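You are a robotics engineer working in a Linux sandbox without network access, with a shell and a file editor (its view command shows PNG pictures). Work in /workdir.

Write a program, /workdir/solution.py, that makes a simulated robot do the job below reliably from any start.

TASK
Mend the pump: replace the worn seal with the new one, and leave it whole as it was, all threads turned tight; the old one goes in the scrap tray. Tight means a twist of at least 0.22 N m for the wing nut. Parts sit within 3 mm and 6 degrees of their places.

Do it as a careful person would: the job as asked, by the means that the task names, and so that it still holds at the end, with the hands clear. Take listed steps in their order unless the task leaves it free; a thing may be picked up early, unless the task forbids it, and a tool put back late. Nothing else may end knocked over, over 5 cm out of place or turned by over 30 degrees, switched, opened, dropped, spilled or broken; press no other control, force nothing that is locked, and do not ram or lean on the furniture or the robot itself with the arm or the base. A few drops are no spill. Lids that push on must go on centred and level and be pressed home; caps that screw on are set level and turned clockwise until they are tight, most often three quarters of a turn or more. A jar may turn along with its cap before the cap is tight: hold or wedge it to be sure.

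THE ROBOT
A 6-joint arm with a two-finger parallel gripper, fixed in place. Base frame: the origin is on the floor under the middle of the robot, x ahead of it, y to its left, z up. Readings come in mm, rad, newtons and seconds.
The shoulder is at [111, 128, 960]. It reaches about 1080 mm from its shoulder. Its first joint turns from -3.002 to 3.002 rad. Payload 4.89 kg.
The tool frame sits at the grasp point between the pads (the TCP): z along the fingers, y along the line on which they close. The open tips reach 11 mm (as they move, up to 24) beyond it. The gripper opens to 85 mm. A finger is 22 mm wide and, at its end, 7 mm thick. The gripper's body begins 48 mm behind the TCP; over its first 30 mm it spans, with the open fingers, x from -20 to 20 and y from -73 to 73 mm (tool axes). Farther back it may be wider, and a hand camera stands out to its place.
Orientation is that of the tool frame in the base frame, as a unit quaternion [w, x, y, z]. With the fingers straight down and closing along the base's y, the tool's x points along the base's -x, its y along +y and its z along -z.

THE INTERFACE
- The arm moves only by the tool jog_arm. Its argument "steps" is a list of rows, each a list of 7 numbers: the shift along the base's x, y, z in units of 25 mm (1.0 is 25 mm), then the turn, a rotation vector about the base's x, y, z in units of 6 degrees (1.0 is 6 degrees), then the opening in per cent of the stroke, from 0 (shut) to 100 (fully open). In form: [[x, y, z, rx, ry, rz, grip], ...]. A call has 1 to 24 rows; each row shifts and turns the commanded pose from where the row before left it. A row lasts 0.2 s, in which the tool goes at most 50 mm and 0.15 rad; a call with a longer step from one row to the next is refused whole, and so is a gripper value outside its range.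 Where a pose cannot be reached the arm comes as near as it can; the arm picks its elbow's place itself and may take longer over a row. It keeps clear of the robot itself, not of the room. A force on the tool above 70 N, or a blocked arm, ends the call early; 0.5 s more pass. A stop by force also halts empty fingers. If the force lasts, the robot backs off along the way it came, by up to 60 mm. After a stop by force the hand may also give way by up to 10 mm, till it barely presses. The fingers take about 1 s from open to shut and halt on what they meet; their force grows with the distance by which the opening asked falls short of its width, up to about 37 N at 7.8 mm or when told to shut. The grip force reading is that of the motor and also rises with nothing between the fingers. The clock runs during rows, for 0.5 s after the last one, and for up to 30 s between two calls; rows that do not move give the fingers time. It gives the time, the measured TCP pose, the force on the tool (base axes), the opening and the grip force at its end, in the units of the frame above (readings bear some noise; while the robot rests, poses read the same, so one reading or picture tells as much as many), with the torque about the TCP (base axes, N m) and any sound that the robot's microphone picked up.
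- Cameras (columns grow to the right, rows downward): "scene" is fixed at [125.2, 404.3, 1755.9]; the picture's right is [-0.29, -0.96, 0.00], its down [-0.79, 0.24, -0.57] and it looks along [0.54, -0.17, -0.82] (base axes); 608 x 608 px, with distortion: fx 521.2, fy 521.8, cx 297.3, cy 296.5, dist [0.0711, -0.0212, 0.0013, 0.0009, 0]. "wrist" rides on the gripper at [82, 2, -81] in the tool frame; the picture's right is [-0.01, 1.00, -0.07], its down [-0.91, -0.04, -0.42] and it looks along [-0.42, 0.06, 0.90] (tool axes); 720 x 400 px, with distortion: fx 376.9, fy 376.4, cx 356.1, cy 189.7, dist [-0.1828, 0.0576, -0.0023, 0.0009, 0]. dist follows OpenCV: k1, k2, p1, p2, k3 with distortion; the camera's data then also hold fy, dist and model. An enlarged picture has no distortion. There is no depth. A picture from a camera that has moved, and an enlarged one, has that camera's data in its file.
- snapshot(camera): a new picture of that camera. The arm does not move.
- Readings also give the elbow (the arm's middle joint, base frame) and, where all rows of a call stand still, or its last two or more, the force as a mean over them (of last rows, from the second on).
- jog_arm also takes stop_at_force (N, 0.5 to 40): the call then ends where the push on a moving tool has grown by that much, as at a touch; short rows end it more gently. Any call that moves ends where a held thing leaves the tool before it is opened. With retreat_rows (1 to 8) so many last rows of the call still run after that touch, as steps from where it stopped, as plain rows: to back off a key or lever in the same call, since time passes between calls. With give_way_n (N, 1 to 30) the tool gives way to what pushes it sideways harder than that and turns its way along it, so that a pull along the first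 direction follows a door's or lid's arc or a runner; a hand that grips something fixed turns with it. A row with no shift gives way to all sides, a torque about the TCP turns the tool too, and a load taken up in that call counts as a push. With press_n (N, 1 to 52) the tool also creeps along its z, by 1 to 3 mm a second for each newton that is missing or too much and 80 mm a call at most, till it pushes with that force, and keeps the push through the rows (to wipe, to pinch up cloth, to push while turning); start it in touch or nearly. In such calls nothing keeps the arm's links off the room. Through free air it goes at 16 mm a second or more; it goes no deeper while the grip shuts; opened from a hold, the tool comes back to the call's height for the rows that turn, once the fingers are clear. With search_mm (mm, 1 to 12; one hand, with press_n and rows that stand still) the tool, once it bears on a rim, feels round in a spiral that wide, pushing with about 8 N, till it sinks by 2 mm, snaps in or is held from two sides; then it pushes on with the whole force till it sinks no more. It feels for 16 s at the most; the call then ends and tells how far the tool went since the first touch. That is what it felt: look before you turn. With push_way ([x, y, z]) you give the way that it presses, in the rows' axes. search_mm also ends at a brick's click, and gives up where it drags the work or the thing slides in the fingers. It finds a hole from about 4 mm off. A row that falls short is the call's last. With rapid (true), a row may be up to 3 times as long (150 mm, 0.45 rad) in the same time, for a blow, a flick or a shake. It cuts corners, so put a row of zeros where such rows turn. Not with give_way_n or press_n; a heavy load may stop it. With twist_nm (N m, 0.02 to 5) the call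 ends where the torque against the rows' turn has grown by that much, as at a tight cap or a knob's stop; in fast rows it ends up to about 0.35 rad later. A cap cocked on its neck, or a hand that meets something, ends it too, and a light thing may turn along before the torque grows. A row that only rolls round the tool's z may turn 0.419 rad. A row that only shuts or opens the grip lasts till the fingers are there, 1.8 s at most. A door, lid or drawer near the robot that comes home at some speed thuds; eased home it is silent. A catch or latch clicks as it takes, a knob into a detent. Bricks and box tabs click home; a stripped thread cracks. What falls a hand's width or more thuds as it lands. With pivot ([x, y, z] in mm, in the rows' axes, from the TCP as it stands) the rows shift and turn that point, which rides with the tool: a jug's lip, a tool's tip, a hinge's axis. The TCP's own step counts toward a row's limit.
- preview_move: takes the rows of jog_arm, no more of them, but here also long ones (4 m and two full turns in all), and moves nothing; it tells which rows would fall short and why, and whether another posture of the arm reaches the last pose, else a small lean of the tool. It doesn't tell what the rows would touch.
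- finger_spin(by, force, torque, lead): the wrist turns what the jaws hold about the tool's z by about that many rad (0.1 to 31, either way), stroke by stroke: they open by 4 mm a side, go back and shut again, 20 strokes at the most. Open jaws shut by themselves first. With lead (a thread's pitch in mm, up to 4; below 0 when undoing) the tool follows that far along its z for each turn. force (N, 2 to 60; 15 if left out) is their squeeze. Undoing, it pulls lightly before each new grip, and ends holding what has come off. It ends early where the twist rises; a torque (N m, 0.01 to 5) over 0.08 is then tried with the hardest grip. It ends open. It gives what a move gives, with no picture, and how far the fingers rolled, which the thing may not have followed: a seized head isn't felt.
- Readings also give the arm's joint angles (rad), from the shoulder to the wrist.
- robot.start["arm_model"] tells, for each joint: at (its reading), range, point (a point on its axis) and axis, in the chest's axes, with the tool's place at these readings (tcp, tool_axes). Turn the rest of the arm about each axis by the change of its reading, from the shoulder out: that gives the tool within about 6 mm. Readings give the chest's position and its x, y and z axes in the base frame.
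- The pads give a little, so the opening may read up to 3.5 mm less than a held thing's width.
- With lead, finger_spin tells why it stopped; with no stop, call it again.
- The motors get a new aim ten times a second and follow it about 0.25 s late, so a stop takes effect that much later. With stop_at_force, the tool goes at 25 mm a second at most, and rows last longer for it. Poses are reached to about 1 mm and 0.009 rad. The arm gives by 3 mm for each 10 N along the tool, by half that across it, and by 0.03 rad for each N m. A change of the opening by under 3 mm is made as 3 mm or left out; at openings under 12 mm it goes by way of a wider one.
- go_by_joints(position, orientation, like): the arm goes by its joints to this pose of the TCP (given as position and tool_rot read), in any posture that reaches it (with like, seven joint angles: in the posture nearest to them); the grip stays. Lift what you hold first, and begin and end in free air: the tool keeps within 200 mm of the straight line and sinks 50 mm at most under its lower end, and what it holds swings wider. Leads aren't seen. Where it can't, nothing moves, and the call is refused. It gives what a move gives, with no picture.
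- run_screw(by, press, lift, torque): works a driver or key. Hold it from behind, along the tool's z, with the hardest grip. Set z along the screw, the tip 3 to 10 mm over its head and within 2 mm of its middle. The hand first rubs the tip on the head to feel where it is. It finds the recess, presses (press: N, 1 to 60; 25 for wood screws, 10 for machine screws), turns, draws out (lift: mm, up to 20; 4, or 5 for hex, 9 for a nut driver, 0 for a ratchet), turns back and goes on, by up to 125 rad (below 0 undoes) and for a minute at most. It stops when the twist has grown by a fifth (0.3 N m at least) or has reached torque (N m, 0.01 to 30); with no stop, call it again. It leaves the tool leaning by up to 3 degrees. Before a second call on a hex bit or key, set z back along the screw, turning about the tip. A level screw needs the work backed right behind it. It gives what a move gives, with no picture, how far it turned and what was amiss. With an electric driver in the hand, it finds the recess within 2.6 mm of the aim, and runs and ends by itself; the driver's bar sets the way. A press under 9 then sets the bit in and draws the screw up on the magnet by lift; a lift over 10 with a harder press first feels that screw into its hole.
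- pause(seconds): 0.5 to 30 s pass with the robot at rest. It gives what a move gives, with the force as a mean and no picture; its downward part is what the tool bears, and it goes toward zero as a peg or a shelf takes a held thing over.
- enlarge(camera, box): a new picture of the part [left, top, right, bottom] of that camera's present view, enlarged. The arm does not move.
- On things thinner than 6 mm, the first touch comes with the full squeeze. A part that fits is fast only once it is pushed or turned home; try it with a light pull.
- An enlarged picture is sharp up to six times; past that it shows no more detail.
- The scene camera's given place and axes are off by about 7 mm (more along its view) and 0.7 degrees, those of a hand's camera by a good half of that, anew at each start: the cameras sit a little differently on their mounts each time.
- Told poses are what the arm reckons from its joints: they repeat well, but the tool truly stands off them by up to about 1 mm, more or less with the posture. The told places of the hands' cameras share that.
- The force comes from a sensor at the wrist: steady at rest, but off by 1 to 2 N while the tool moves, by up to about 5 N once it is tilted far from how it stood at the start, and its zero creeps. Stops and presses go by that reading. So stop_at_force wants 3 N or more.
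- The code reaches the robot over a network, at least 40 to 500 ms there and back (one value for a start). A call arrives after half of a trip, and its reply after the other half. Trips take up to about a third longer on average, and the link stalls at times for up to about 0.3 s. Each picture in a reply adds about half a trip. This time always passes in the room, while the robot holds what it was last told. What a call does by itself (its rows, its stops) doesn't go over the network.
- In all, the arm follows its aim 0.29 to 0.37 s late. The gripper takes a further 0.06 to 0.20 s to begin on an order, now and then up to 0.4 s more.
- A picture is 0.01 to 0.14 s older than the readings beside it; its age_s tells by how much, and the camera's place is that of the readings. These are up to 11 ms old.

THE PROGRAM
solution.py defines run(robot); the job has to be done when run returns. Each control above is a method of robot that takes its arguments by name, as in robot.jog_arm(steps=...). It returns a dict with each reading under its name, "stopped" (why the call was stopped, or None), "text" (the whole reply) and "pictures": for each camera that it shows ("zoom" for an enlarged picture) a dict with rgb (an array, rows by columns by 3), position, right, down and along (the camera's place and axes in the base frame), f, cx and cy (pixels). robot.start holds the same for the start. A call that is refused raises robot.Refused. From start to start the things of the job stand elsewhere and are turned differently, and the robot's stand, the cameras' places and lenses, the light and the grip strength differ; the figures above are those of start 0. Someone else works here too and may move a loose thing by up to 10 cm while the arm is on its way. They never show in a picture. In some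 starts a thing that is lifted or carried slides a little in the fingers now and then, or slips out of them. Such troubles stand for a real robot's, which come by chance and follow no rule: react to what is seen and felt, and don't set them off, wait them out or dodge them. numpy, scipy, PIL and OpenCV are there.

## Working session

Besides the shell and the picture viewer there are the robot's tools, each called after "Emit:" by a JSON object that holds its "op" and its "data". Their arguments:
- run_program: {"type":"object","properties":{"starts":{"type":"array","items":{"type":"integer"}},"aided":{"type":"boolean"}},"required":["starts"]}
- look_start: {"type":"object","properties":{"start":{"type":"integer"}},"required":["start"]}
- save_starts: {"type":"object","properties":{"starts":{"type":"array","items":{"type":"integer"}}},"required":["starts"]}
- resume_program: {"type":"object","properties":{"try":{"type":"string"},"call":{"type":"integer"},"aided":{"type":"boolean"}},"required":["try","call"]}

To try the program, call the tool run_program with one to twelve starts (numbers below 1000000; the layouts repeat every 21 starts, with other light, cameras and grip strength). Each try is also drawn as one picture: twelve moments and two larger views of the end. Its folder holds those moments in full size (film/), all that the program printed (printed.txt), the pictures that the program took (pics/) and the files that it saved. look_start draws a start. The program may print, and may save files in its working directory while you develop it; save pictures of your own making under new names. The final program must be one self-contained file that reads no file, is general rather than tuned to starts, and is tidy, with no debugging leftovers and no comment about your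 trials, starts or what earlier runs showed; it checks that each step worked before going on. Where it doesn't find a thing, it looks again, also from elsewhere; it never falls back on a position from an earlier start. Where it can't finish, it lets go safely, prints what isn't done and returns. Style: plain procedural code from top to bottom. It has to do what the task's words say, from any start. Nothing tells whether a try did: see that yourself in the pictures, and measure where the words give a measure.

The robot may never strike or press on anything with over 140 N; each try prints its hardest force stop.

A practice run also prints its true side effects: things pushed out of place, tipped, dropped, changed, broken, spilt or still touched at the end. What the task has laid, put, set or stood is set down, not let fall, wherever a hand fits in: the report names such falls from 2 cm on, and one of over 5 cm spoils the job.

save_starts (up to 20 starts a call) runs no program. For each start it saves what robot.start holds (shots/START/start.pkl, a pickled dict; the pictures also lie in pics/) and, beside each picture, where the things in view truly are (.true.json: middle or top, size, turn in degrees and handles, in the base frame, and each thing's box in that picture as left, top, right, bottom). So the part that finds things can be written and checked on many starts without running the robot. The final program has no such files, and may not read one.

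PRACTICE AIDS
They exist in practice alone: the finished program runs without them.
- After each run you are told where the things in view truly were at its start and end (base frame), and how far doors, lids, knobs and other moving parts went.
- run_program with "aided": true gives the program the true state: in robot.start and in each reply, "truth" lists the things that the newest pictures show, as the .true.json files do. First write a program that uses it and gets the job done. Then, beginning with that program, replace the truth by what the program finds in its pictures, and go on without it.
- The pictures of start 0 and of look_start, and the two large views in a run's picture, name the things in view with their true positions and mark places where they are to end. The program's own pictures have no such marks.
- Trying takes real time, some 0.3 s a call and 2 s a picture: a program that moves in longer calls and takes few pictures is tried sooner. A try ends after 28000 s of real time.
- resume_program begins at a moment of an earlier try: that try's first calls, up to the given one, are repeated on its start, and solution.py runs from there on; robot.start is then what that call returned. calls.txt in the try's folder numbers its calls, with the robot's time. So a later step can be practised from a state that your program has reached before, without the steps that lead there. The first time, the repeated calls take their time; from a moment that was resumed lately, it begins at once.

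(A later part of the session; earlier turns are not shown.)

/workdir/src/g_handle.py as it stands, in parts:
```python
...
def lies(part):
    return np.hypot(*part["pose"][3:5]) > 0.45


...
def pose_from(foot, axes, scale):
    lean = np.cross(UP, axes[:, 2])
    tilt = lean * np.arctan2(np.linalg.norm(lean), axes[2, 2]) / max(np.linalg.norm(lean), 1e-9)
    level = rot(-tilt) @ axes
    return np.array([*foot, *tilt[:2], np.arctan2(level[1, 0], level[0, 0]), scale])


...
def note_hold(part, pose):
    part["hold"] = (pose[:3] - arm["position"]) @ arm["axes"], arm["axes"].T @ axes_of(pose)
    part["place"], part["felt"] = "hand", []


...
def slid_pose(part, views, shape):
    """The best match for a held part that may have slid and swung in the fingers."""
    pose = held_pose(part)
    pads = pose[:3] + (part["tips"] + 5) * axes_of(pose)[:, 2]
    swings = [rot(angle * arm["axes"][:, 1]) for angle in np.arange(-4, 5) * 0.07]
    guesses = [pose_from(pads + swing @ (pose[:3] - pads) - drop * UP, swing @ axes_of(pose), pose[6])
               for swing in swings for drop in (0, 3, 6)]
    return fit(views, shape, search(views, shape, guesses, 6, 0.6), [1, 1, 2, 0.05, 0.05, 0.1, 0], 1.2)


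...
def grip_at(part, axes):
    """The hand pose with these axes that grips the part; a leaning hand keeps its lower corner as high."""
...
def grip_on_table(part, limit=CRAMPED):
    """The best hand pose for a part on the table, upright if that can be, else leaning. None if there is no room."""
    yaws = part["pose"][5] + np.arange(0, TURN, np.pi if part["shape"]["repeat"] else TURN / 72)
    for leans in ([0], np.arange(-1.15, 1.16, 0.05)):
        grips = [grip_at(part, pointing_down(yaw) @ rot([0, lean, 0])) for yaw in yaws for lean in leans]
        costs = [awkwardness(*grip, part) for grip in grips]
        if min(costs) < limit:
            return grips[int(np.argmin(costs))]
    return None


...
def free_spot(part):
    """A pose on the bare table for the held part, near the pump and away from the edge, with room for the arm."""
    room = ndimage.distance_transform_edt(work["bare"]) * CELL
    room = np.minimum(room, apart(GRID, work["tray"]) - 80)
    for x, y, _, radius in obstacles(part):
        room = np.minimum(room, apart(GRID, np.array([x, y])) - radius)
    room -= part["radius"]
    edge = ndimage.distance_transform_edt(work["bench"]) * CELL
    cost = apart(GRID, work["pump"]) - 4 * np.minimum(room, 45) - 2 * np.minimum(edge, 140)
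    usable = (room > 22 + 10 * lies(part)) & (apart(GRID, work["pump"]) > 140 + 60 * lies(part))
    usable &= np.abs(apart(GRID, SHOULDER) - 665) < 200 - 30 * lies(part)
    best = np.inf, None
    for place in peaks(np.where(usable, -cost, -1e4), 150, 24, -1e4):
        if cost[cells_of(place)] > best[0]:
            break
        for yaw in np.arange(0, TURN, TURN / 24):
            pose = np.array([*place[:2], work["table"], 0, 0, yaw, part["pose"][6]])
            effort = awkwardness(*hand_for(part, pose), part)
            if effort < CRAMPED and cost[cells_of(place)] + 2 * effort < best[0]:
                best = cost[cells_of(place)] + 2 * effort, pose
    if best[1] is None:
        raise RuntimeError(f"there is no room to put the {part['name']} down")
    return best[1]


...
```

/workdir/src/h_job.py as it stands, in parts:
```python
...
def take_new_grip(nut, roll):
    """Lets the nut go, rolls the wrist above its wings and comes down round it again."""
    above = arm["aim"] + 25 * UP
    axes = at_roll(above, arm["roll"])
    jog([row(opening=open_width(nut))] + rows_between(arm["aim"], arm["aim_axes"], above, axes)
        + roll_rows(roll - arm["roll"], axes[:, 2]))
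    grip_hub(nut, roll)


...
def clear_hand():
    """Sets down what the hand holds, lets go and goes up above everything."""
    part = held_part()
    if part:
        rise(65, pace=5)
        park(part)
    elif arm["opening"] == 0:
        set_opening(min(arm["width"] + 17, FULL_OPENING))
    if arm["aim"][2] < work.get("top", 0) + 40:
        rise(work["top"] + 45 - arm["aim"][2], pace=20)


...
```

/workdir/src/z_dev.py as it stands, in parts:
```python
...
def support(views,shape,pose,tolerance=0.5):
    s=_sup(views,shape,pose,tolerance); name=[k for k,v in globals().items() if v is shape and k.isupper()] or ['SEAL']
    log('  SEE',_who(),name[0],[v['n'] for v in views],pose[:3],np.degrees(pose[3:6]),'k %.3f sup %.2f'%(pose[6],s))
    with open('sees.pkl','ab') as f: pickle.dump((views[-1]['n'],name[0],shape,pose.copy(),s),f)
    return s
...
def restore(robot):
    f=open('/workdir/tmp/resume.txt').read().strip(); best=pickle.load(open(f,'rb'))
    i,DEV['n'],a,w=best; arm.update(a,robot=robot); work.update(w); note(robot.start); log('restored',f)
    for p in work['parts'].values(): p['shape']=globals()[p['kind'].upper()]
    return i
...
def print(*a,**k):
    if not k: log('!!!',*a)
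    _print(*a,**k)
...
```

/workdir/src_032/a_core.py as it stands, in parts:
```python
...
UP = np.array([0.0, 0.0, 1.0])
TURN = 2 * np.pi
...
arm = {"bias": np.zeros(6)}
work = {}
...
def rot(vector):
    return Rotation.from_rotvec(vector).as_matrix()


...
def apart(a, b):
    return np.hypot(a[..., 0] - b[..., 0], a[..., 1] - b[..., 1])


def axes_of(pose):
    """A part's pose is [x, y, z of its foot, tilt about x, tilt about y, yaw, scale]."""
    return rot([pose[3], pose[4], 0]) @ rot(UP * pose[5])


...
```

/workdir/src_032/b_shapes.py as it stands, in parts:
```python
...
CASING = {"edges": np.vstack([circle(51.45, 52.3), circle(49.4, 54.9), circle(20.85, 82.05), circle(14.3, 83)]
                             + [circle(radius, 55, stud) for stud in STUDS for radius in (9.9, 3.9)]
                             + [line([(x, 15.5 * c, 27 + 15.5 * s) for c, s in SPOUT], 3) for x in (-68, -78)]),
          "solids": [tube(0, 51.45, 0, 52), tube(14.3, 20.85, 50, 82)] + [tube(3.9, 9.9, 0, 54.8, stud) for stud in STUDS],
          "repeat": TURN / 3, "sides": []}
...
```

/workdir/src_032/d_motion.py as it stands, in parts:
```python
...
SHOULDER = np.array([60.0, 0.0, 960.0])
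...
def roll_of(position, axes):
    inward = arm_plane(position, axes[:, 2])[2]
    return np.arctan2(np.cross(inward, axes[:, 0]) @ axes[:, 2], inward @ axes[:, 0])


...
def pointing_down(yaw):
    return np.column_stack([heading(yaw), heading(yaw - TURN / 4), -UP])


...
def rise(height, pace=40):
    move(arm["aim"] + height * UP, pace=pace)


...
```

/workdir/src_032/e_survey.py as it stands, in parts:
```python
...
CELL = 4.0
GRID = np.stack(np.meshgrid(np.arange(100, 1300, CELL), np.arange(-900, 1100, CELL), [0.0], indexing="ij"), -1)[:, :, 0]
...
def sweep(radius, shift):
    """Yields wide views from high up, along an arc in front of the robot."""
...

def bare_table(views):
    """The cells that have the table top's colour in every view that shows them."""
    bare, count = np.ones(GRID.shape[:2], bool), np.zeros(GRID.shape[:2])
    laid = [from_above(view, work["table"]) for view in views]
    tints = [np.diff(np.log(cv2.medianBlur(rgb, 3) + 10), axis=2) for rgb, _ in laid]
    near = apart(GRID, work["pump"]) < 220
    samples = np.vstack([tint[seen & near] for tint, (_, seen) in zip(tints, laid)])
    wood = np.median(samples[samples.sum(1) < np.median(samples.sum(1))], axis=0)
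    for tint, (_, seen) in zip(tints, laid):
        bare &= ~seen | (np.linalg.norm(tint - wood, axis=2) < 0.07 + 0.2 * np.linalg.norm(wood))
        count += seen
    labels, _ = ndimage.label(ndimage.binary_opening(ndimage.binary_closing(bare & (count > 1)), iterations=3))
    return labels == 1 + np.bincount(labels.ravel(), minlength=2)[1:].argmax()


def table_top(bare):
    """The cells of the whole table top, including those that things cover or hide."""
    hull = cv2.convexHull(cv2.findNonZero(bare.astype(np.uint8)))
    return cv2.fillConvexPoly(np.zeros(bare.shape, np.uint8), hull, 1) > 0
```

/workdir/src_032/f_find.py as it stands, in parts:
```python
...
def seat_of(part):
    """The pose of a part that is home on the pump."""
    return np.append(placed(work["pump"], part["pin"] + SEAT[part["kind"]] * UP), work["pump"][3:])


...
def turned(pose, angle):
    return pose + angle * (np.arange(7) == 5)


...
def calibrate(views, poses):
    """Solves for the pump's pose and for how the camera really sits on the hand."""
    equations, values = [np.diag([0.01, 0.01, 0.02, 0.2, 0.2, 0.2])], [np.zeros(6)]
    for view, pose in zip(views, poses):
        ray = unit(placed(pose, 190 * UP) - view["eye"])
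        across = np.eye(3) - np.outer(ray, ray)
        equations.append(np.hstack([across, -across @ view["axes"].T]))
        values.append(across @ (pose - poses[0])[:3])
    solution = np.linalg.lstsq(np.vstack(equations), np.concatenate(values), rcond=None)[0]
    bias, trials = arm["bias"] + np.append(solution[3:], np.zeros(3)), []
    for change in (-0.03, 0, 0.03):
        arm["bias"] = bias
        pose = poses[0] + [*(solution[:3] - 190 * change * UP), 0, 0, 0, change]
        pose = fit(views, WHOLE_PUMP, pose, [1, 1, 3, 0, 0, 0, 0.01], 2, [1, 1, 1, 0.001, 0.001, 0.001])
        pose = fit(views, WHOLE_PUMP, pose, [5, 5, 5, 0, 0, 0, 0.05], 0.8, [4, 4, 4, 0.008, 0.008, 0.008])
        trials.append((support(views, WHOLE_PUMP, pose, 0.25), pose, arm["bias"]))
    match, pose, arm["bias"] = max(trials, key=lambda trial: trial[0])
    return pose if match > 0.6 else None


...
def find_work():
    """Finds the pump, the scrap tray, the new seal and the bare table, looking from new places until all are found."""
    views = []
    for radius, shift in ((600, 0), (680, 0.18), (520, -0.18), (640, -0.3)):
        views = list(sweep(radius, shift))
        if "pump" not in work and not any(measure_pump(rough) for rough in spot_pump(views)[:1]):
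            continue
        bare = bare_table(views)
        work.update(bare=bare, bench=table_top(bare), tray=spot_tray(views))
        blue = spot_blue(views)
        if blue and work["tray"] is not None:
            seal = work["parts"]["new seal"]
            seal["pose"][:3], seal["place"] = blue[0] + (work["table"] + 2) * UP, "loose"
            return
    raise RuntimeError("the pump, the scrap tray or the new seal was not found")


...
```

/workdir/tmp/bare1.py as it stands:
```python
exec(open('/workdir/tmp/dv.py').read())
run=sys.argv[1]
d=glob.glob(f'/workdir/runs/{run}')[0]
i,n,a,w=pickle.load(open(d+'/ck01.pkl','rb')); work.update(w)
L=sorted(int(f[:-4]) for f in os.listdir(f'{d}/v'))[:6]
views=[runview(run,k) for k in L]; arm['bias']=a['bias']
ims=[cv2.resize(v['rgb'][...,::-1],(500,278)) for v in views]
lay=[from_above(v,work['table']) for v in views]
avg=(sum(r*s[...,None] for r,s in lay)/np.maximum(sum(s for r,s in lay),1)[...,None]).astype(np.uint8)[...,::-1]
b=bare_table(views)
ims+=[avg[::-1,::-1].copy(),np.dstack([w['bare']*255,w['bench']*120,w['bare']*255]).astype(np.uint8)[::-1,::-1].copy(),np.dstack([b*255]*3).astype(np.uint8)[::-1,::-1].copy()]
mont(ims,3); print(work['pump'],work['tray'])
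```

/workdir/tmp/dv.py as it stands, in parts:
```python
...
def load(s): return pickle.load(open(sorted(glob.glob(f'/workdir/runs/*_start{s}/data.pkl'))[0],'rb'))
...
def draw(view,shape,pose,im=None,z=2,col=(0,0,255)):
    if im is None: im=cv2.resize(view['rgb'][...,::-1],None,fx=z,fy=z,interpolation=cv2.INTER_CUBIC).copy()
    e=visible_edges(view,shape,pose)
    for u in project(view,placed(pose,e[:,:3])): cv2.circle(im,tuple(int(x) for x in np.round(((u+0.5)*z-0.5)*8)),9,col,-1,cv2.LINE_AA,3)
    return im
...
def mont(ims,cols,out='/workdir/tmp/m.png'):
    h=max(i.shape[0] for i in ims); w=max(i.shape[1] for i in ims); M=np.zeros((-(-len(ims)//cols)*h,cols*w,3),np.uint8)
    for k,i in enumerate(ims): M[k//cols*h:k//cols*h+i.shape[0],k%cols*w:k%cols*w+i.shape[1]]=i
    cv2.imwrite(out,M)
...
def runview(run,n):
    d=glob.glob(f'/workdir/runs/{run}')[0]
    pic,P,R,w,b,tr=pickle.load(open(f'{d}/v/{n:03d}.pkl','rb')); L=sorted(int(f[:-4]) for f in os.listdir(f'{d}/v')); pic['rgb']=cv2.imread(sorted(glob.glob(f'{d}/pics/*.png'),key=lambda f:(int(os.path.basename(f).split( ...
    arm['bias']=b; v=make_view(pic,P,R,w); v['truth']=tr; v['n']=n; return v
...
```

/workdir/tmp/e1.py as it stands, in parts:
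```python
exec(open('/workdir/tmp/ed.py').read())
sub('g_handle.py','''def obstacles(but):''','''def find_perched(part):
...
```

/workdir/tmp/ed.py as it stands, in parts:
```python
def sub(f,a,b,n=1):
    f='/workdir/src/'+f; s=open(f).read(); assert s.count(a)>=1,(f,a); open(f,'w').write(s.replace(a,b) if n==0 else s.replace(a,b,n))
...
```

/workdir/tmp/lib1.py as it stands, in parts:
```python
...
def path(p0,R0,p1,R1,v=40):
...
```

View /workdir/tmp/m.png

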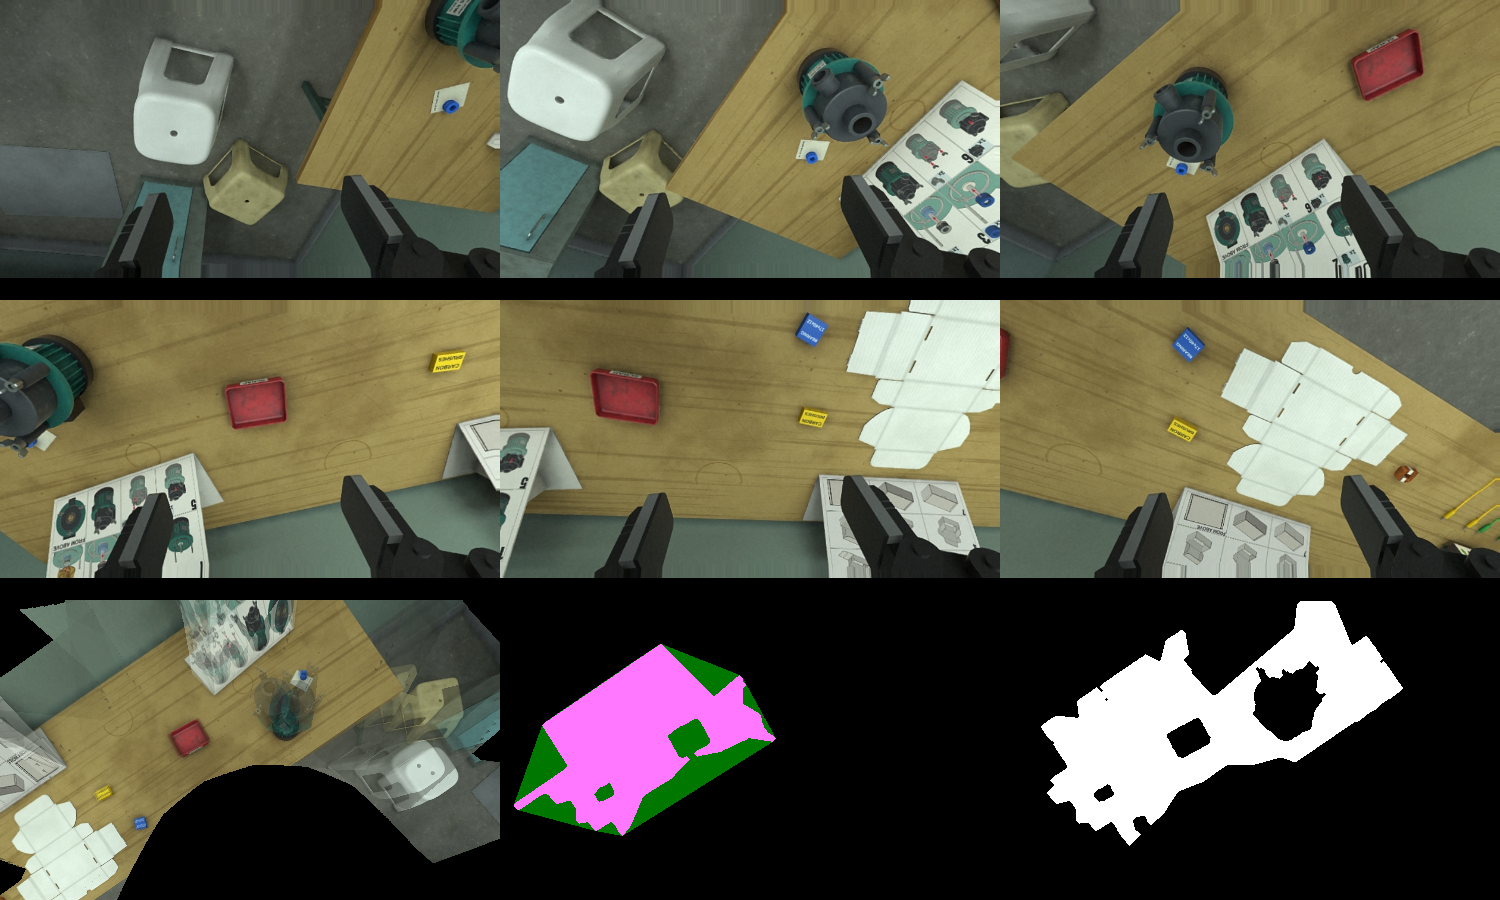

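```bash
cd /workdir; tmp/L 037_71 0 60 140 | grep -v 'reaches<sweep' ; sed -i 's/\[:6\]$/[int(sys.argv[2]):int(sys.argv[2])+6]/' tmp/bare1.py; ls runs/037_start71/v | head -30 | tr '\n' ' '; cat src/c_vision.py | sed -n 1,80p
```

```text
 13 20 SEE spot_pump<find_work WHOLE_PUMP [7,5,9] [804.25 -51.46 726.95] [0. 0. 0.] k 1.028 sup 0.74
 13 20 SEE spot_pump<find_work WHOLE_PUMP [3,5,7] [784.73 -708.75 782.5 ] [0. 0. 0.] k 0.912 sup 0.24
 13 20 SEE spot_pump<find_work WHOLE_PUMP [3,5,7] [801.74 -593.88 708.58] [0. 0. 0.] k 0.982 sup 0.15
 14 29 reaches<circle_pump [745.9 -36.5 1041. ] ln 0.3 rl 0.00 F [0.0,0.0,0.1] T [0.0,0.0,0.0] w 85.1 
 15 29 SEE circle_pump<measure_pump WHOLE_PUMP [15] [803.27 -52.05 724.67] [0. 0. 0.] k 1.028 sup 0.73
 16 34 reaches<circle_pump [794.6 -48.5 995.7] ln 0.4 rl -2.60 F [-0.2,0.0,0.5] T [-0.01,-0.03,0.01] w 85.1 
 17 34 SEE circle_pump<measure_pump WHOLE_PUMP [17] [785.51 -34.25 726.22] [0. 0. 0.] k 1.028 sup 0.77
 18 37 reaches<circle_pump [804.8 -30.3 991.4] ln 0.1 rl -1.30 F [-0.2,0.0,-0.1] T [0.0,-0.04,0.02] w 85.1 
 19 37 SEE circle_pump<measure_pump WHOLE_PUMP [19] [798.79 -37.53 726.18] [0. 0. 0.] k 1.028 sup 0.79
 20 41 reaches<circle_pump [799.3 -70.9 986.6] ln 0.2 rl -0.00 F [-0.1,0.6,0.1] T [-0.08,-0.01,0.0] w 85.1 
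 21 41 SEE circle_pump<measure_pump WHOLE_PUMP [21] [800.53 -49.99 726.47] [0. 0. 0.] k 1.028 sup 0.76
 22 44 reaches<circle_pump [791.9 -38.5 996.6] ln 0.3 rl 1.30 F [0.1,0.0,-0.1] T [0.02,0.02,-0.01] w 85.1 
 23 44 SEE circle_pump<measure_pump WHOLE_PUMP [23] [787.92 -56.76 726.46] [0. 0. 0.] k 1.028 sup 0.76
 24 47 reaches<circle_pump [796.6 -59.4 987.1] ln 0.1 rl 2.60 F [-0.2,0.3,0.4] T [-0.05,-0.02,-0.01] w 85.1 
 25 47 SEE circle_pump<measure_pump WHOLE_PUMP [25] [778.91 -43.69 726.7 ] [0. 0. 0.] k 1.028 sup 0.84
 25 47 SEE calibrate<measure_pump WHOLE_PUMP [15,17,19,21,23,25] [791.06 -45.16 738.77] [0. 0. 0.] k 1.002 sup 0.48
 25 47 SEE calibrate<measure_pump WHOLE_PUMP [15,17,19,21,23,25] [791.12 -45.13 738.59] [0. 0. 0.] k 1.005 sup 0.49
 25 47 SEE calibrate<measure_pump WHOLE_PUMP [15,17,19,21,23,25] [791.28 -45.21 731.79] [0. 0. 0.] k 1.038 sup 0.28
 38 70 SEE spot_pump<find_work WHOLE_PUMP [30,32,28] [800.88 -50.63 737.5 ] [0. 0. 0.] k 0.988 sup 0.77
 38 70 SEE spot_pump<find_work WHOLE_PUMP [28,30,32] [667.66 -760.16 780.11] [0. 0. 0.] k 0.917 sup 0.22
 38 70 SEE spot_pump<find_work WHOLE_PUMP [28,30,32] [695.71 -829.61 768.44] [0. 0. 0.] k 1.054 sup 0.28
 39 78 reaches<circle_pump [743.6 -33.9 1044.2] ln 0.3 rl -0.00 F [0.3,0.4,0.1] T [-0.05,0.06,-0.01] w 85.1 
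 40 78 SEE circle_pump<measure_pump WHOLE_PUMP [40] [798.83 -51.07 739.43] [0. 0. 0.] k 0.988 sup 0.77
 41 84 reaches<circle_pump [791.6 -47.9 999.6] ln 0.3 rl -2.60 F [0.5,0.1,0.1] T [-0.02,0.1,-0.01] w 85.1 
 42 84 SEE circle_pump<measure_pump WHOLE_PUMP [42] [788.25 -36.5 739.48] [0. 0. 0.] k 0.988 sup 0.76
 43 87 reaches<circle_pump [801.6 -29.6 993.4] ln 0.3 rl -1.30 F [0.0,0.2,0.1] T [-0.03,0.0,-0.01] w 85.1 
 44 87 SEE circle_pump<measure_pump WHOLE_PUMP [44] [797.77 -39.84 739.34] [0. 0. 0.] k 0.988 sup 0.78
 45 91 reaches<circle_pump [797.1 -69.8 989. ] ln 0.3 rl 0.00 F [-0.3,0.5,0.2] T [-0.06,-0.02,0.0] w 85.1 
 46 91 SEE circle_pump<measure_pump WHOLE_PUMP [46] [797.51 -50.37 739.38] [0. 0. 0.] k 0.988 sup 0.75
 47 94 reaches<circle_pump [789.4 -37.6 999. ] ln 0.2 rl 1.30 F [0.0,0.0,0.1] T [0.0,-0.01,0.0] w 85.1 
 48 94 SEE circle_pump<measure_pump WHOLE_PUMP [48] [787.6 -53.07 739.18] [0. 0. 0.] k 0.988 sup 0.79
 49 97 reaches<circle_pump [793.7 -58.8 989.2] ln 0.0 rl 2.61 F [-0.1,0.4,0.5] T [-0.05,0.0,0.0] w 85.1 
 50 97 SEE circle_pump<measure_pump WHOLE_PUMP [50] [782.53 -43.52 739.35] [0. 0. 0.] k 0.988 sup 0.87
 50 97 SEE calibrate<measure_pump WHOLE_PUMP [40,42,44,46,48,50] [791.09 -44.91 741.75] [0. 0. 0.] k 0.978 sup 0.81
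 50 97 SEE calibrate<measure_pump WHOLE_PUMP [40,42,44,46,48,50] [791.03 -44.98 738.26] [0. 0. 0.] k 1.006 sup 0.46
 50 97 SEE calibrate<measure_pump WHOLE_PUMP [40,42,44,46,48,50] [791.11 -44.96 735.05] [0. 0. 0.] k 1.013 sup 0.48
 51 103 reaches<touch_inlet [810.2 -48. 990.3] ln 0.2 rl 1.50 F [0.0,0.1,-0.1] T [-0.02,0.0,-0.01] w 0.0 
 52 104 set_opening<touch_inlet [810. -48.1 990.2] ln 0.2 rl 1.50 F [0.03,0.02,-0.17] T [-0.03,0.0,0.0] w 0.0 
 53 108 reaches<touches [810. -48. 971.4] ln 0.2 rl 1.50 F [-0.1,0.2,0.7] T [0.0,-0.01,0.01] w 0.0 STOP12
 54 109 reaches<rise [809.8 -47.8 973.7] ln 0.2 rl 1.50 F [-0.1,0.4,-0.3] T [-0.04,-0.02,0.0] w 0.0 
 55 111 reaches<touches [809.8 -47.7 971.5] ln 0.2 rl 1.50 F [0.1,0.0,0.6] T [0.0,-0.02,0.0] w 0.0 STOP8
 56 112 reaches<rise [809.8 -47.6 1011.4] ln 0.2 rl 1.50 F [-0.1,0.2,-0.2] T [-0.04,-0.01,-0.01] w 0.0 
 56 112 === CHECKPOINT 1 call 56 rt 112 bring the new seal within reach
 56 112 pump [791.09 -44.93 748.19 0. 0. 0.45 0.98] bias [2.5 -1.62 -8.26] [-0.64 -0.29 0. ] tray [736.64 336.17 752.19]
 57 123 reaches<travel [985.4 -116.6 994. ] ln 12.2 rl -0.38 F [-0.1,0.4,-0.1] T [-0.09,-0.02,-0.01] w 45.1 
 58 125 reaches<travel [985.1 -117. 827.1] ln 5.7 rl -0.38 F [-0.1,0.5,0.3] T [-0.09,0.0,-0.01] w 45.1 
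 59 125 SEE recognise<pick_up SEAL [59] [991.42 -115.63 750.19] [0. 0. 25.84] k 0.978 sup 1.00
 60 128 reaches<grasp [989.4 -115.7 794.8] ln 5.8 rl -0.29 F [0.2,0.1,0.2] T [-0.02,0.02,-0.01] w 41.9 
003.pkl 005.pkl 007.pkl 009.pkl 011.pkl 013.pkl 015.pkl 017.pkl 019.pkl 021.pkl 023.pkl 025.pkl 028.pkl 030.pkl 032.pkl 034.pkl 036.pkl 038.pkl 040.pkl 042.pkl 044.pkl 046.pkl 048.pkl 050.pkl 059.pkl 062.pkl 065.pkl 070.pkl 077.pkl 080.pkl 
# ---------------------------------------------------------------- vision

def make_view(picture, position, axes, width):
    """A picture without distortion, its edge strengths and the hand's state when it was taken."""
    rgb, f, centre = np.asarray(picture["rgb"], np.uint8), picture["f"], np.array([picture["cx"], picture["cy"]])
    valid = np.ones(rgb.shape[:2], np.uint8)
    if picture.get("dist") is not None:
        lens = np.array([[f, 0, centre[0]], [0, picture.get("fy", f), centre[1]], [0, 0, 1]])
        centre = centre + [60, 30]
        ideal = np.array([[f, 0, centre[0]], [0, f, centre[1]], [0, 0, 1]])
        maps = cv2.initUndistortRectifyMap(lens, np.array(picture["dist"], float), None, ideal,
                                           (rgb.shape[1] + 120, rgb.shape[0] + 60), cv2.CV_32FC1)
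        rgb = cv2.remap(rgb, *maps, cv2.INTER_LINEAR, borderMode=cv2.BORDER_REPLICATE)
        valid = cv2.remap(valid, *maps, cv2.INTER_NEAREST)
    tone = np.log(rgb.astype(np.float32) + 25)
    return {"rgb": rgb, "valid": valid, "tone": tone, "slopes": slopes(tone, 1.1), "f": f, "centre": centre,
            "eye": np.array(picture["position"], float),
            "axes": np.array([picture["right"], picture["down"], picture["along"]], float),
            "hand": (position, axes, width)}


def slopes(tone, blur):
    smooth = cv2.GaussianBlur(tone, (0, 0), blur)
    return cv2.Scharr(smooth, -1, 1, 0, scale=1 / 32), cv2.Scharr(smooth, -1, 0, 1, scale=1 / 32)


def camera(view, bias=None):
    bias = arm["bias"] if bias is None else bias
    return view["eye"] + bias[:3] @ view["axes"], rot(bias[3:]) @ view["axes"]


def project(view, points, bias=None):
    eye, axes = camera(view, bias)
    local = (points - eye) @ axes.T
    return view["centre"] + view["f"] * local[..., :2] / np.maximum(local[..., 2:], 1)


def pixels_per_mm(view, point):
    return view["f"] / max((point - view["eye"]) @ view["axes"][2], 30)


def sample(image, pixels):
    pixels = np.clip(pixels, -1e4, 1e4).astype(np.float32)
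    return cv2.remap(image, pixels[..., 0], pixels[..., 1], cv2.INTER_LINEAR)


def in_sight(view, points):
    """Which points are inside the picture and not behind the fingers."""
    position, axes, width = view["hand"]
    eye, local = (camera(view)[0] - position) @ axes, (points - position) @ axes
    pixels = np.clip(np.round(project(view, points)), -1, view["valid"].shape[::-1]).astype(int) + 1
    seen = np.pad(view["valid"], 1)[pixels[..., 1], pixels[..., 0]] > 0
    for x in (-12, -6, 0, 6, 12):
        share = (eye[0] - x) / np.maximum(eye[0] - local[..., 0], 1e-3)
        crossing = eye + (local - eye) * share[..., None]
        outward, back = np.abs(crossing[..., 1]) - width / 2, tip_depth(width) + 1 - crossing[..., 2]
        seen &= ~((share < 1.03) & (back > 0) & (outward > -0.7) & (outward < 10 + 0.8 * back))
    return seen


def visible_edges(view, shape, pose):
    """The shape's edge samples that neither the hand nor the shape itself hides."""
    points = shape["edges"][:, :3]
    eye = (camera(view)[0] - pose[:3]) @ axes_of(pose) / pose[6]
    steps = points[:, None] + unit(eye - points)[:, None] * np.geomspace(1.5, 150, 40)[:, None]
    seen = in_sight(view, placed(pose, points))
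    for x, y, inner, outer, low, high in shape["solids"]:
        radius = np.hypot(steps[..., 0] - x, steps[..., 1] - y)
        inside = (radius >= inner + 0.2 * (inner > 0)) & (radius < outer - 0.2)
        seen &= ~(inside & (steps[..., 2] > low) & (steps[..., 2] < high)).any(1)
    return shape["edges"][seen]


def edge_pixels(view, edges, pose, bias=None):
    """Where edge samples lie in the picture, and the edges' normals there."""
    pixels = project(view, placed(pose, edges[:, :3]), bias)
    along = project(view, placed(pose, edges[:, :3] + 0.1 * edges[:, 3:]), bias) - pixels
    return pixels, unit(along[:, ::-1] * [1, -1] + 1e-9)
```

```bash
cd /workdir; cat > tmp/bare2.py <<'E'
exec(open('/workdir/tmp/dv.py').read())
import inspect
src=open('/workdir/src/e_survey.py').read()
s=src[src.index('def bare_table'):src.index('def table_top')].replace('def bare_table','def bare_labels')
s=s[:s.index('    return labels ==')]+'    return labels\n'; exec(s)
seen=set()
for d in sorted(glob.glob('/workdir/runs/*_start*'))[::-1]:
    run=os.path.basename(d); st=run.split('start')[1]
    if st in seen or not os.path.exists(d+'/ck01.pkl') or not os.path.exists(d+'/v/003.pkl') or not glob.glob(d+'/pics/*.png'): continue
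    try:
        i,n,a,w=pickle.load(open(d+'/ck01.pkl','rb')); work.clear(); work.update(w)
        views=[runview(run,k) for k in (3,5,7,9,11,13)]; arm['bias']=a['bias']
    except Exception as e: continue
    seen.add(st)
    l=bare_labels(views); z=np.sort(np.bincount(l.ravel())[1:])[::-1]
    b=bare_table(views); room=ndimage.distance_transform_edt(b)*CELL
    ok=(apart(GRID,work['pump'])>140)&(np.abs(apart(GRID,SHOULDER)-665)<200)
    print(run,n,z[:4],'casing',(ok&(room>104)).sum(),'imp',(ok&(room>65)).sum(),'small',(ok&(room>40)).sum())
E
timeout 550 python3 tmp/bare2.py
```

```text
037_start81 31 [39451  1990   724] casing 1562 imp 4889 small 7825
037_start79 31 [35485  1918] casing 236 imp 3154 small 5951
037_start78 31 [40561   113   103] casing 847 imp 5343 small 9246
037_start77 31 [36591  2792] casing 1274 imp 5518 small 8682
037_start76 31 [38238] casing 694 imp 2958 small 5571
037_start75 31 [35141   174] casing 757 imp 4325 small 7511
037_start74 31 [36335] casing 915 imp 5456 small 9312
037_start73 31 [32426] casing 2728 imp 7357 small 10056
037_start71 56 [35296  1054] casing 992 imp 3394 small 6526
037_start70 31 [42284    25] casing 834 imp 5089 small 9107
037_start210016 31 [35245   406] casing 551 imp 3567 small 6381
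031_start51 31 [37882   435   114] casing 1407 imp 5481 small 8575
031_start50 31 [36415   703   191   177] casing 1202 imp 4108 small 7191
031_start49 31 [40574] casing 826 imp 5008 small 8826
031_start48 31 [40545   922] casing 887 imp 4475 small 7974
031_start47 31 [38538   352   241    36] casing 1533 imp 5895 small 9300
031_start46 31 [39380] casing 1827 imp 6042 small 9041
031_start45 31 [35954   226] casing 2270 imp 4315 small 7214
031_start44 31 [36363   184   169] casing 4703 imp 7897 small 10360
031_start43 31 [38665] casing 1042 imp 4792 small 8211
031_start42 31 [35043] casing 2967 imp 5666 small 7920
031_start41 31 [37575] casing 1628 imp 5843 small 9272
030_start9 31 [36900    78    58] casing 1593 imp 5754 small 8943
030_start4 31 [39052    61] casing 2671 imp 6970 small 10160
030_start2 31 [39028] casing 5713 imp 9120 small 11748
030_start18 31 [42406  2123] casing 1841 imp 5152 small 8074
030_start17 31 [37428    39] casing 3056 imp 5971 small 8638
030_start12 31 [34182] casing 830 imp 3935 small 7011
029_start10 31 [31616] casing 2455 imp 6821 small 9523
028_start26 31 [39760   128] casing 1407 imp 5700 small 9095
028_start20 31 [38257] casing 2002 imp 6358 small 9736
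028_start16 31 [40588  2816] casing 489 imp 3483 small 6277
028_start13 31 [38767] casing 699 imp 3214 small 5921
026_start40 31 [30587   428] casing 104 imp 2136 small 4960
026_start32 31 [38578] casing 1158 imp 5912 small 9787
026_start31 31 [33050] casing 1505 imp 5813 small 8456
026_start30 31 [36271   101] casing 992 imp 4461 small 7213
026_start29 31 [36890   540] casing 1332 imp 4535 small 7713
026_start28 48 [38006] casing 554 imp 3275 small 6466
026_start27 31 [39636] casing 993 imp 4630 small 8117
026_start25 31 [36083] casing 1897 imp 5831 small 8439
026_start23 31 [41774   332   247] casing 5973 imp 9415 small 12117
026_start22 31 [35528] casing 560 imp 3478 small 6598
026_start21 31 [32837] casing 2048 imp 4306 small 6340
025_start3 31 [37574   791] casing 2380 imp 4492 small 7647
025_start15 31 [35164   742   298] casing 526 imp 3258 small 6634
025_start14 31 [36083  2961] casing 1299 imp 5565 small 8760
021_start8 31 [38058  1281   245] casing 1250 imp 4328 small 7371
021_start7 31 [39837   152    57    32] casing 514 imp 3228 small 6661
021_start6 31 [41939] casing 1710 imp 7059 small 10677
021_start11 31 [36151] casing 229 imp 3606 small 7429
021_start0 31 [37424] casing 2424 imp 5044 small 7311
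019_start5 31 [34600   223] casing 338 imp 4044 small 7396
019_start1 31 [37706] casing 1157 imp 5066 small 8367
```

```bash
cd /workdir; cat > tmp/e40.py <<'E'
exec(open('/workdir/tmp/ed.py').read())
sub('src/e_survey.py','''    return labels == 1 + np.bincount(labels.ravel(), minlength=2)[1:].argmax()
''','''    sizes = np.append(0, np.bincount(labels.ravel())[1:])
    return (sizes > sizes.max() / 6)[labels]
''')
sub('src/f_find.py','''    views = []
    for radius, shift in ((600, 0), (680, 0.18), (520, -0.18), (640, -0.3)):
        views = list(sweep(radius, shift))
''','''    all_views = []
    for radius, shift in ((600, 0), (680, 0.18), (520, -0.18), (640, -0.3)):
        views = list(sweep(radius, shift))
        all_views += views
''')
sub('src/f_find.py','bare = bare_table(views)','bare = bare_table(all_views)')
sub('src/f_find.py','for change in (-0.03, 0, 0.03):','for change in (-0.06, -0.03, 0, 0.03, 0.06):')
sub('src/g_handle.py','''    usable = (room > 22 + 10 * lies(part)) & (apart(GRID, work["pump"]) > 140 + 60 * lies(part))
''','''    cost += 80 * np.maximum(22 + 10 * lies(part) - room, 0)
    usable = (room > 0) & (apart(GRID, work["pump"]) > 140 + 60 * lies(part))
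''')
sub('src/g_handle.py','''    yaws = part["pose"][5] + np.arange(0, TURN, np.pi if part["shape"]["repeat"] else TURN / 72)
    for leans in ([0], np.arange(-1.15, 1.16, 0.05)):
        grips = [grip_at(part, pointing_down(yaw) @ rot([0, lean, 0])) for yaw in yaws for lean in leans]
''','''    turns = np.arange(0, TURN, np.pi if part["shape"]["repeat"] else TURN / 72)
    if part["kind"] in ("casing", "impeller"):
        # These fit one way round, so the grip has to leave the wrist some travel over the pump.
        rolls = np.array([roll_of(seat_of(part)[:3], pointing_down(work["pump"][5] + turn)) for turn in turns])
        turns += rolls - rolls.clip(-2.6, 2.6)
    for leans in ([0], np.arange(-1.15, 1.16, 0.05)):
        grips = [grip_at(part, pointing_down(part["pose"][5] + turn) @ rot([0, lean, 0]))
                 for turn in turns for lean in leans]
''')
sub('src/g_handle.py','''    guesses = [pose_from(pads + swing @ (pose[:3] - pads) - drop * UP, swing @ axes_of(pose), pose[6])
               for swing in swings for drop in (0, 3, 6)]
''','''    guesses = [turned(pose_from(pads + swing @ (pose[:3] - pads) - drop * UP, swing @ axes_of(pose), pose[6]), turn)
               for swing in swings for drop in (0, 3, 6) for turn in ((-0.07, 0, 0.07) if shape["repeat"] else (0,))]
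''')
sub('src/h_job.py','''        rise(65, pace=5)
''','''        rise(np.clip(work["top"] + 110 - arm["aim"][2], 0, 65), pace=5)
''')
E
python3 tmp/e40.py; cat tmp/ed.py; sed -n 80,186p src/c_vision.py
```

```text
def sub(f,a,b,n=1):
    f='/workdir/src/'+f; s=open(f).read(); assert s.count(a)>=1,(f,a); open(f,'w').write(s.replace(a,b) if n==0 else s.replace(a,b,n))
def fn(f,name,new):
    import re
    f='/workdir/src/'+f; s=open(f).read(); a=s.index('\ndef '+name+'(')+1
    m=re.search(r'\n\n\n',s[a:]); b=a+m.start() if m else len(s.rstrip('\n'))
    s=s[:a]+new.strip('\n')+s[b:] if new.strip() else s[:a]+s[b:].lstrip('\n')
    open(f,'w').write(s)


def nearest_edges(view, pixels, normals, reach):
    """Offset along each normal to the best edge within reach, and that edge's strength."""
    offsets = np.arange(-np.ceil(reach) - 0.5, np.ceil(reach) + 0.6, 0.5)
    spots = pixels[:, None] + normals[:, None] * offsets[:, None]
    across = sum(sample(slope, spots) * normals[:, None, i, None] for i, slope in enumerate(view["slopes"]))
    strength = np.sqrt((across ** 2).mean(2))
    before, middle, after = strength[:, :-2], strength[:, 1:-1], strength[:, 2:]
    merit = (middle > before) * (middle >= after) * middle / (middle + 0.04)
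    best = np.arange(len(pixels)), (merit * np.exp(-(offsets[1:-1] / reach) ** 2)).argmax(1)
    bend = np.minimum(before[best] + after[best] - 2 * middle[best], -1e-9)
    fine = np.clip(0.25 * (before[best] - after[best]) / bend, -0.25, 0.25)
    return offsets[1:-1][best[1]] + fine, middle[best] * (merit[best] > 0)


def fit(views, shape, pose, doubt, slack, bias_doubt=np.zeros(6)):
    """Pulls the shape onto the pictures' edges from up to slack mm off.

    doubt is how uncertain each number of the pose is (0 keeps it). With bias_doubt the error of the
    camera's mounting is solved for as well, and kept.
    """
    start, doubt = np.concatenate([pose, arm["bias"]]), np.concatenate([doubt, bias_doubt])
    state, free = start.copy(), np.flatnonzero(doubt)
    for step, share in enumerate((1, 1, 0.7, 0.5, 0.35, 0.25, 0.15, 0.1, 0, 0)):
        if step % 4 == 0:
            shown = [(view, visible_edges(view, shape, state[:7])) for view in views]
        normal, pull = np.eye(len(free)), (start - state)[free] / doubt[free]
        for view, edges in shown:
            if not len(edges):
                continue
            scale = pixels_per_mm(view, placed(state[:7], edges[:, :3].mean(0)))
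            reach = max(slack * share * scale, 0.3 * scale, 2)
            pixels, normals = edge_pixels(view, edges, state[:7], state[7:])
            offset, strength = nearest_edges(view, pixels, normals, reach)
            weight = strength ** 2 / (strength ** 2 + 0.02 ** 2) / (1 + (4 * offset / reach) ** 2) / (reach / 2)
            columns = []
            for i in free:
                nudged = state + 1e-3 * doubt * (np.arange(13) == i)
                moved = project(view, placed(nudged[:7], edges[:, :3]), nudged[7:]) - pixels
                columns.append(1e3 * (moved * normals).sum(1))
            weighted = np.array(columns) * weight
            normal += weighted @ np.transpose(columns)
            pull += weighted @ offset
        state[free] += np.linalg.solve(normal, pull) * doubt[free]
    arm["bias"] = state[7:]
    return state[:7]


def edge_hits(view, shape, pose, tolerance):
    """For the shape's visible edge samples: whether the picture has an edge that near, its pixel, and the normal."""
    edges = visible_edges(view, shape, pose)
    if not len(edges):
        return np.zeros(1, bool), np.zeros((1, 2)), np.ones((1, 2))
    reach = max(tolerance * pixels_per_mm(view, placed(pose, edges[:, :3].mean(0))), 1)
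    pixels, normals = edge_pixels(view, edges, pose)
    offset, strength = nearest_edges(view, pixels, normals, 2 * reach)
    return (np.abs(offset) < reach) & (strength > 0.015), pixels + offset[:, None] * normals, normals


def support(views, shape, pose, tolerance=0.5):
    """The share of the shape's visible edges that the pictures really show."""
    hits = np.concatenate([edge_hits(view, shape, pose, tolerance)[0] for view in views])
    return hits.sum() / max(len(hits), 0.3 * len(shape["edges"]))


def certainty(view, shape, pose):
    """A stricter support, which print and rims do not pass: edges must run the right way, in every direction."""
    hits, pixels, normals = edge_hits(view, shape, pose, 0.5)
    slope = np.stack([sample(image, pixels[None])[0] for image in view["slopes"]], -1)
    hits &= ((slope @ normals[..., None]) ** 2).sum((1, 2)) > 0.8 * (slope ** 2).sum((1, 2))
    weights = (heading(np.arange(4) * np.pi / 4)[:, :2] @ normals.T) ** 4
    shares = weights @ hits / np.maximum(weights.sum(1), 0.2 * len(hits))
    return shares.min() * min(1, len(hits) / (0.3 * len(shape["edges"])))


def edge_maps(view, shrink):
    """How much of an edge there is at each pixel of the shrunken picture, for eight directions."""
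    small = cv2.resize(view["tone"], None, fx=shrink, fy=shrink, interpolation=cv2.INTER_AREA)
    along_x, along_y = slopes(small, 0.8)
    maps = np.array([np.sqrt(((np.cos(a) * along_x + np.sin(a) * along_y) ** 2).mean(2))
                     for a in np.arange(8, dtype=np.float32) * np.pi / 8])
    maps = np.maximum(maps - np.roll(maps, 4, 0), 0)
    return np.pad(maps / (maps + 0.04), ((0, 0), (1, 1), (1, 1)))


def search(views, shape, guesses, reach, step, taken=()):
    """Slides each guessed pose level by up to reach mm, but not to places that are taken; gives the best match."""
    span = np.arange(-int(reach / step), int(reach / step) + 1) * step
    shifts = np.stack(np.meshgrid(span, span, [0.0], indexing="ij"), -1).reshape(-1, 3)
    scores = np.zeros((len(guesses), len(shifts)))
    for view in views:
        shrink = min(1.0, 1.2 / step / pixels_per_mm(view, placed(guesses[0], shape["edges"][:, :3].mean(0))))
        maps = edge_maps(view, shrink)
        for score, guess in zip(scores, guesses):
            edges = visible_edges(view, shape, guess)
            edges = edges[::1 + len(edges) // 120]
            normals = edge_pixels(view, edges, guess)[1]
            ways = np.round(np.arctan2(normals[:, 1], normals[:, 0]) * 8 / np.pi).astype(int) % 8
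            for point, way in zip(placed(guess, edges[:, :3]), ways):
                column, row = ((project(view, point + shifts) + 0.5) * shrink + 1).astype(int).T
                score += maps[way, row.clip(0, maps.shape[1] - 1), column.clip(0, maps.shape[2] - 1)] / len(edges)
    for place in taken:
        scores[:, apart(np.mean(guesses, 0)[:3] + shifts, place) < 9] = -1
    which, where = np.unravel_index(scores.argmax(), scores.shape)
    return guesses[which] + np.append(shifts[where], np.zeros(4))
Traceback (most recent call last):
  File "/workdir/tmp/e40.py", line 2, in <module>
    sub('src/e_survey.py','''    return labels == 1 + np.bincount(labels.ravel(), minlength=2)[1:].argmax()
    ~~~^^^^^^^^^^^^^^^^^^^^^^^^^^^^^^^^^^^^^^^^^^^^^^^^^^^^^^^^^^^^^^^^^^^^^^^^^^^^^^^^^^^^^^^^^^^^^^^^^^^^
  File "<string>", line 2, in sub
FileNotFoundError: [Errno 2] No such file or directory: '/workdir/src/src/e_survey.py'
```

```bash
cd /workdir; sed -i "s#'src/#'#" tmp/e40.py; python3 tmp/e40.py; cat > tmp/t41.py <<'E'
exec(open('/workdir/tmp/dv.py').read())
run='037_start79'; d='/workdir/runs/'+run
i,n,a,w=pickle.load(open(d+'/ck12.pkl','rb')); work.update(w); arm.update(a)
for p in work['parts'].values(): p['shape']=globals()[p['kind'].upper()]
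c=work['parts']['casing']
v=runview(run,410); arm['position'],arm['axes'],arm['width']=v['hand']; note_hold(c,np.array([793.02,95.23,743.99,0,0,0,0.948]))
ims=[]
for k in (415,422,426):
    v=runview(run,k); arm['position'],arm['axes'],arm['width']=v['hand']; t=time.time()
    p=slid_pose(c,[v],CASING); print(p[:3],np.degrees(p[3:6]),support([v],CASING,p),time.time()-t,[ (t['centre'],t['yaw'],t['tilt']) for t in v['truth'] if 'casing' in t['name'] and 'centre' in t and 'goal' not in t['name']])
    ims.append(draw(v,CASING,p,z=1))
mont(ims,3)
E
python3 tmp/t41.py
```

```text
[ 811.62 -246.47  943.55] [ -0.96  -1.9  -25.07] 0.8842364532019704 0.4861290454864502 [([806.0, -244.0, 983.0], -115.0, 2)]
[ 812.89 -247.58  925.41] [ -0.13   0.1  -24.75] 0.9086538461538461 0.4944612979888916 [([808.0, -245.0, 965.0], -115.0, 0)]
[796.6   99.78 786.68] [   8.05   -1.64 -100.04] 0.9014423076923077 0.48618268966674805 [([796.0, 99.0, 826.0], 170.0, 8)]
```

View /workdir/tmp/m.png

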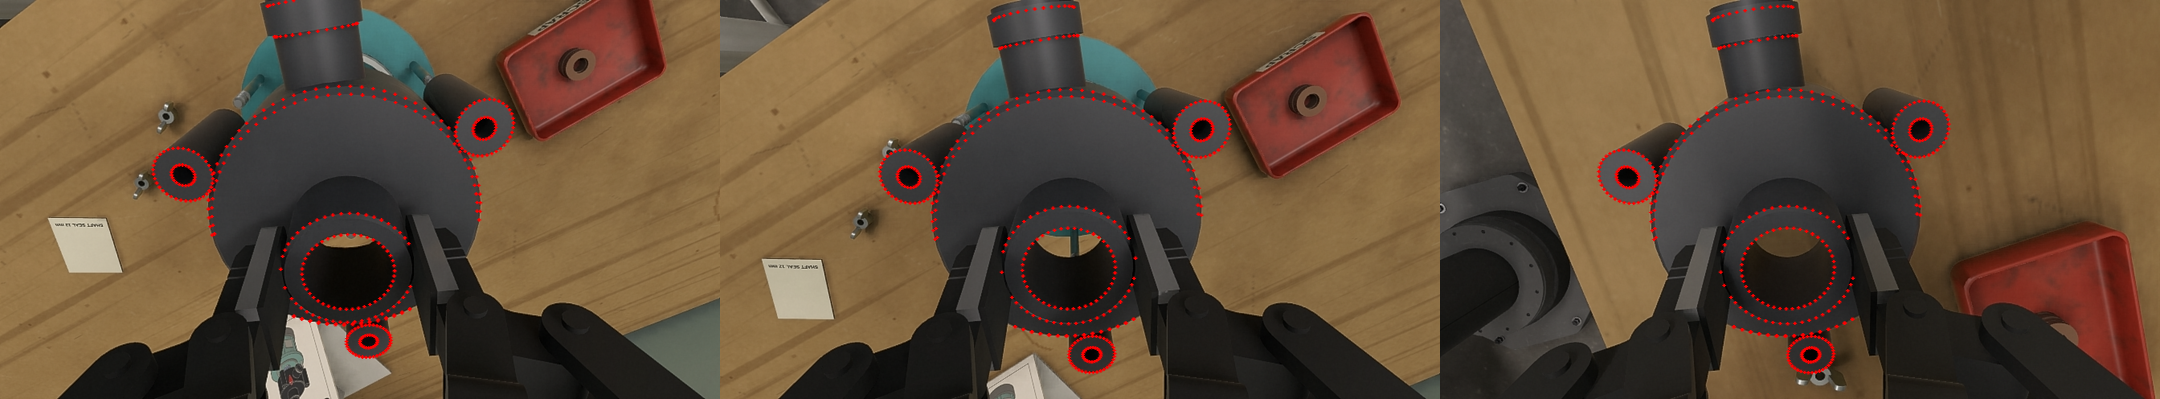

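```bash
cd /workdir; cat > tmp/e41.py <<'E'
exec(open('/workdir/tmp/ed.py').read())
sub('g_handle.py','''    guesses = [turned(pose_from(pads + swing @ (pose[:3] - pads) - drop * UP, swing @ axes_of(pose), pose[6]), turn)
               for swing in swings for drop in (0, 3, 6) for turn in ((-0.07, 0, 0.07) if shape["repeat"] else (0,))]
''','''    turns = np.arange(-2, 3) * 0.06 if shape["repeat"] else [0]
    guesses = [turned(pose_from(pads + swing @ (pose[:3] - pads) - drop * UP, swing @ axes_of(pose), pose[6]), turn)
               for swing in swings for drop in (0, 3, 6) for turn in turns]
''')
exec(open('/workdir/tmp/dv.py').read())
run='037_start79'; d='/workdir/runs/'+run
i,n,a,w=pickle.load(open(d+'/ck12.pkl','rb'))
v=runview(run,434); a['aim'],a['aim_axes'],_=v['hand']; a['opening']=53.5
w['parts']['casing']['pose']=np.array([795.15,91.46,743.93,0,0,np.radians(-99.33),0.948])
pickle.dump((i,434,a,w),open('/workdir/tmp/ck79.pkl','wb')); open('/workdir/tmp/resume.txt','w').write('/workdir/tmp/ck79.pkl')
E
python3 tmp/e41.py; sh build.sh; sed -n '430,436p' runs/037_start79/calls.txt | cut -c1-150
```

```text
430 783.8 s jog_arm
431 785.9 s jog_arm
432 791.2 s jog_arm
433 792.7 s jog_arm
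434 792.9 s enlarge
435 794.6 s jog_arm
436 796.7 s jog_arm
```

Emit:
{"op": "resume_program", "data": {"try": "037_start79", "call": 433, "aided": true}}

```text
start 79: the program ran to its end; ended at 1487 s after 381 calls; force stops 0; side effects: none; picture: runs/038_start79/film.png
truly, at the start (base frame, mm): pool pump motor middle [812.0, -248.0, 832.0], turned -119.0 degrees; new seal middle [784.0, -598.0, 753.0], turned -74.0 degrees; pump casing middle [805.0, -244.0, 898.0], turned -119.0 degrees; wing nut middle [859.0, -274.0, 922.0], turned -18.0 degrees; wing nut middle [808.0, -189.0, 922.0], turned -46.0 degrees; wing nut middle [760.0, -276.0, 920.0], turned -119.0 degrees; tray top [918.0, -53.0, 748.0], turned -90.0 degrees
truly, at the end (base frame, mm): pool pump motor middle [814.0, -249.0, 832.0], turned -120.0 degrees; pump casing middle [806.0, -245.0, 898.0], turned -121.0 degrees; wing nut middle [860.0, -276.0, 921.0], turned -154.0 degrees; wing nut middle [811.0, -191.0, 921.0], turned 43.0 degrees; wing nut middle [761.0, -276.0, 920.0], turned -55.0 degrees; worn seal middle [918.0, -54.0, 755.0], turned -105.0 degrees; tray top [918.0, -53.0, 748.0], turned -90.0 degrees; scrap tray middle [918.0, -53.0, 757.0], turned -90.0 degrees; bearing box middle [800.0, 246.0, 752.0], turned -73.0 degrees
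truly, parts that move: white mailer right inner wall turns from 90 (shut) to 0 (open) degrees: 0 at the start, 0 to 0 on the way, 0 at the end; white mailer right wall top turns from 90 (shut) to 0 (open) degrees: 0 at the start, 0 to 0 on the way, 0 at the end; white mailer right outer wall turns from 90 (shut) to 0 (open) degrees: 0 at the start, 0 to 0 on the way, 0 at the end; white mailer right front ear turns from 90 (shut) to 0 (open) degrees: -0 at the start, -0 to -0 on the way, -0 at the end; white mailer right back ear turns from 90 (shut) to 0 (open) degrees: 0 at the start, 0 to 0 on the way, 0 at the end
The third wing nut is tight at 0.46 N m.
The second wing nut is tight at 0.42 N m.
The first wing nut is tight at 0.38 N m.
The pump is mended.
```

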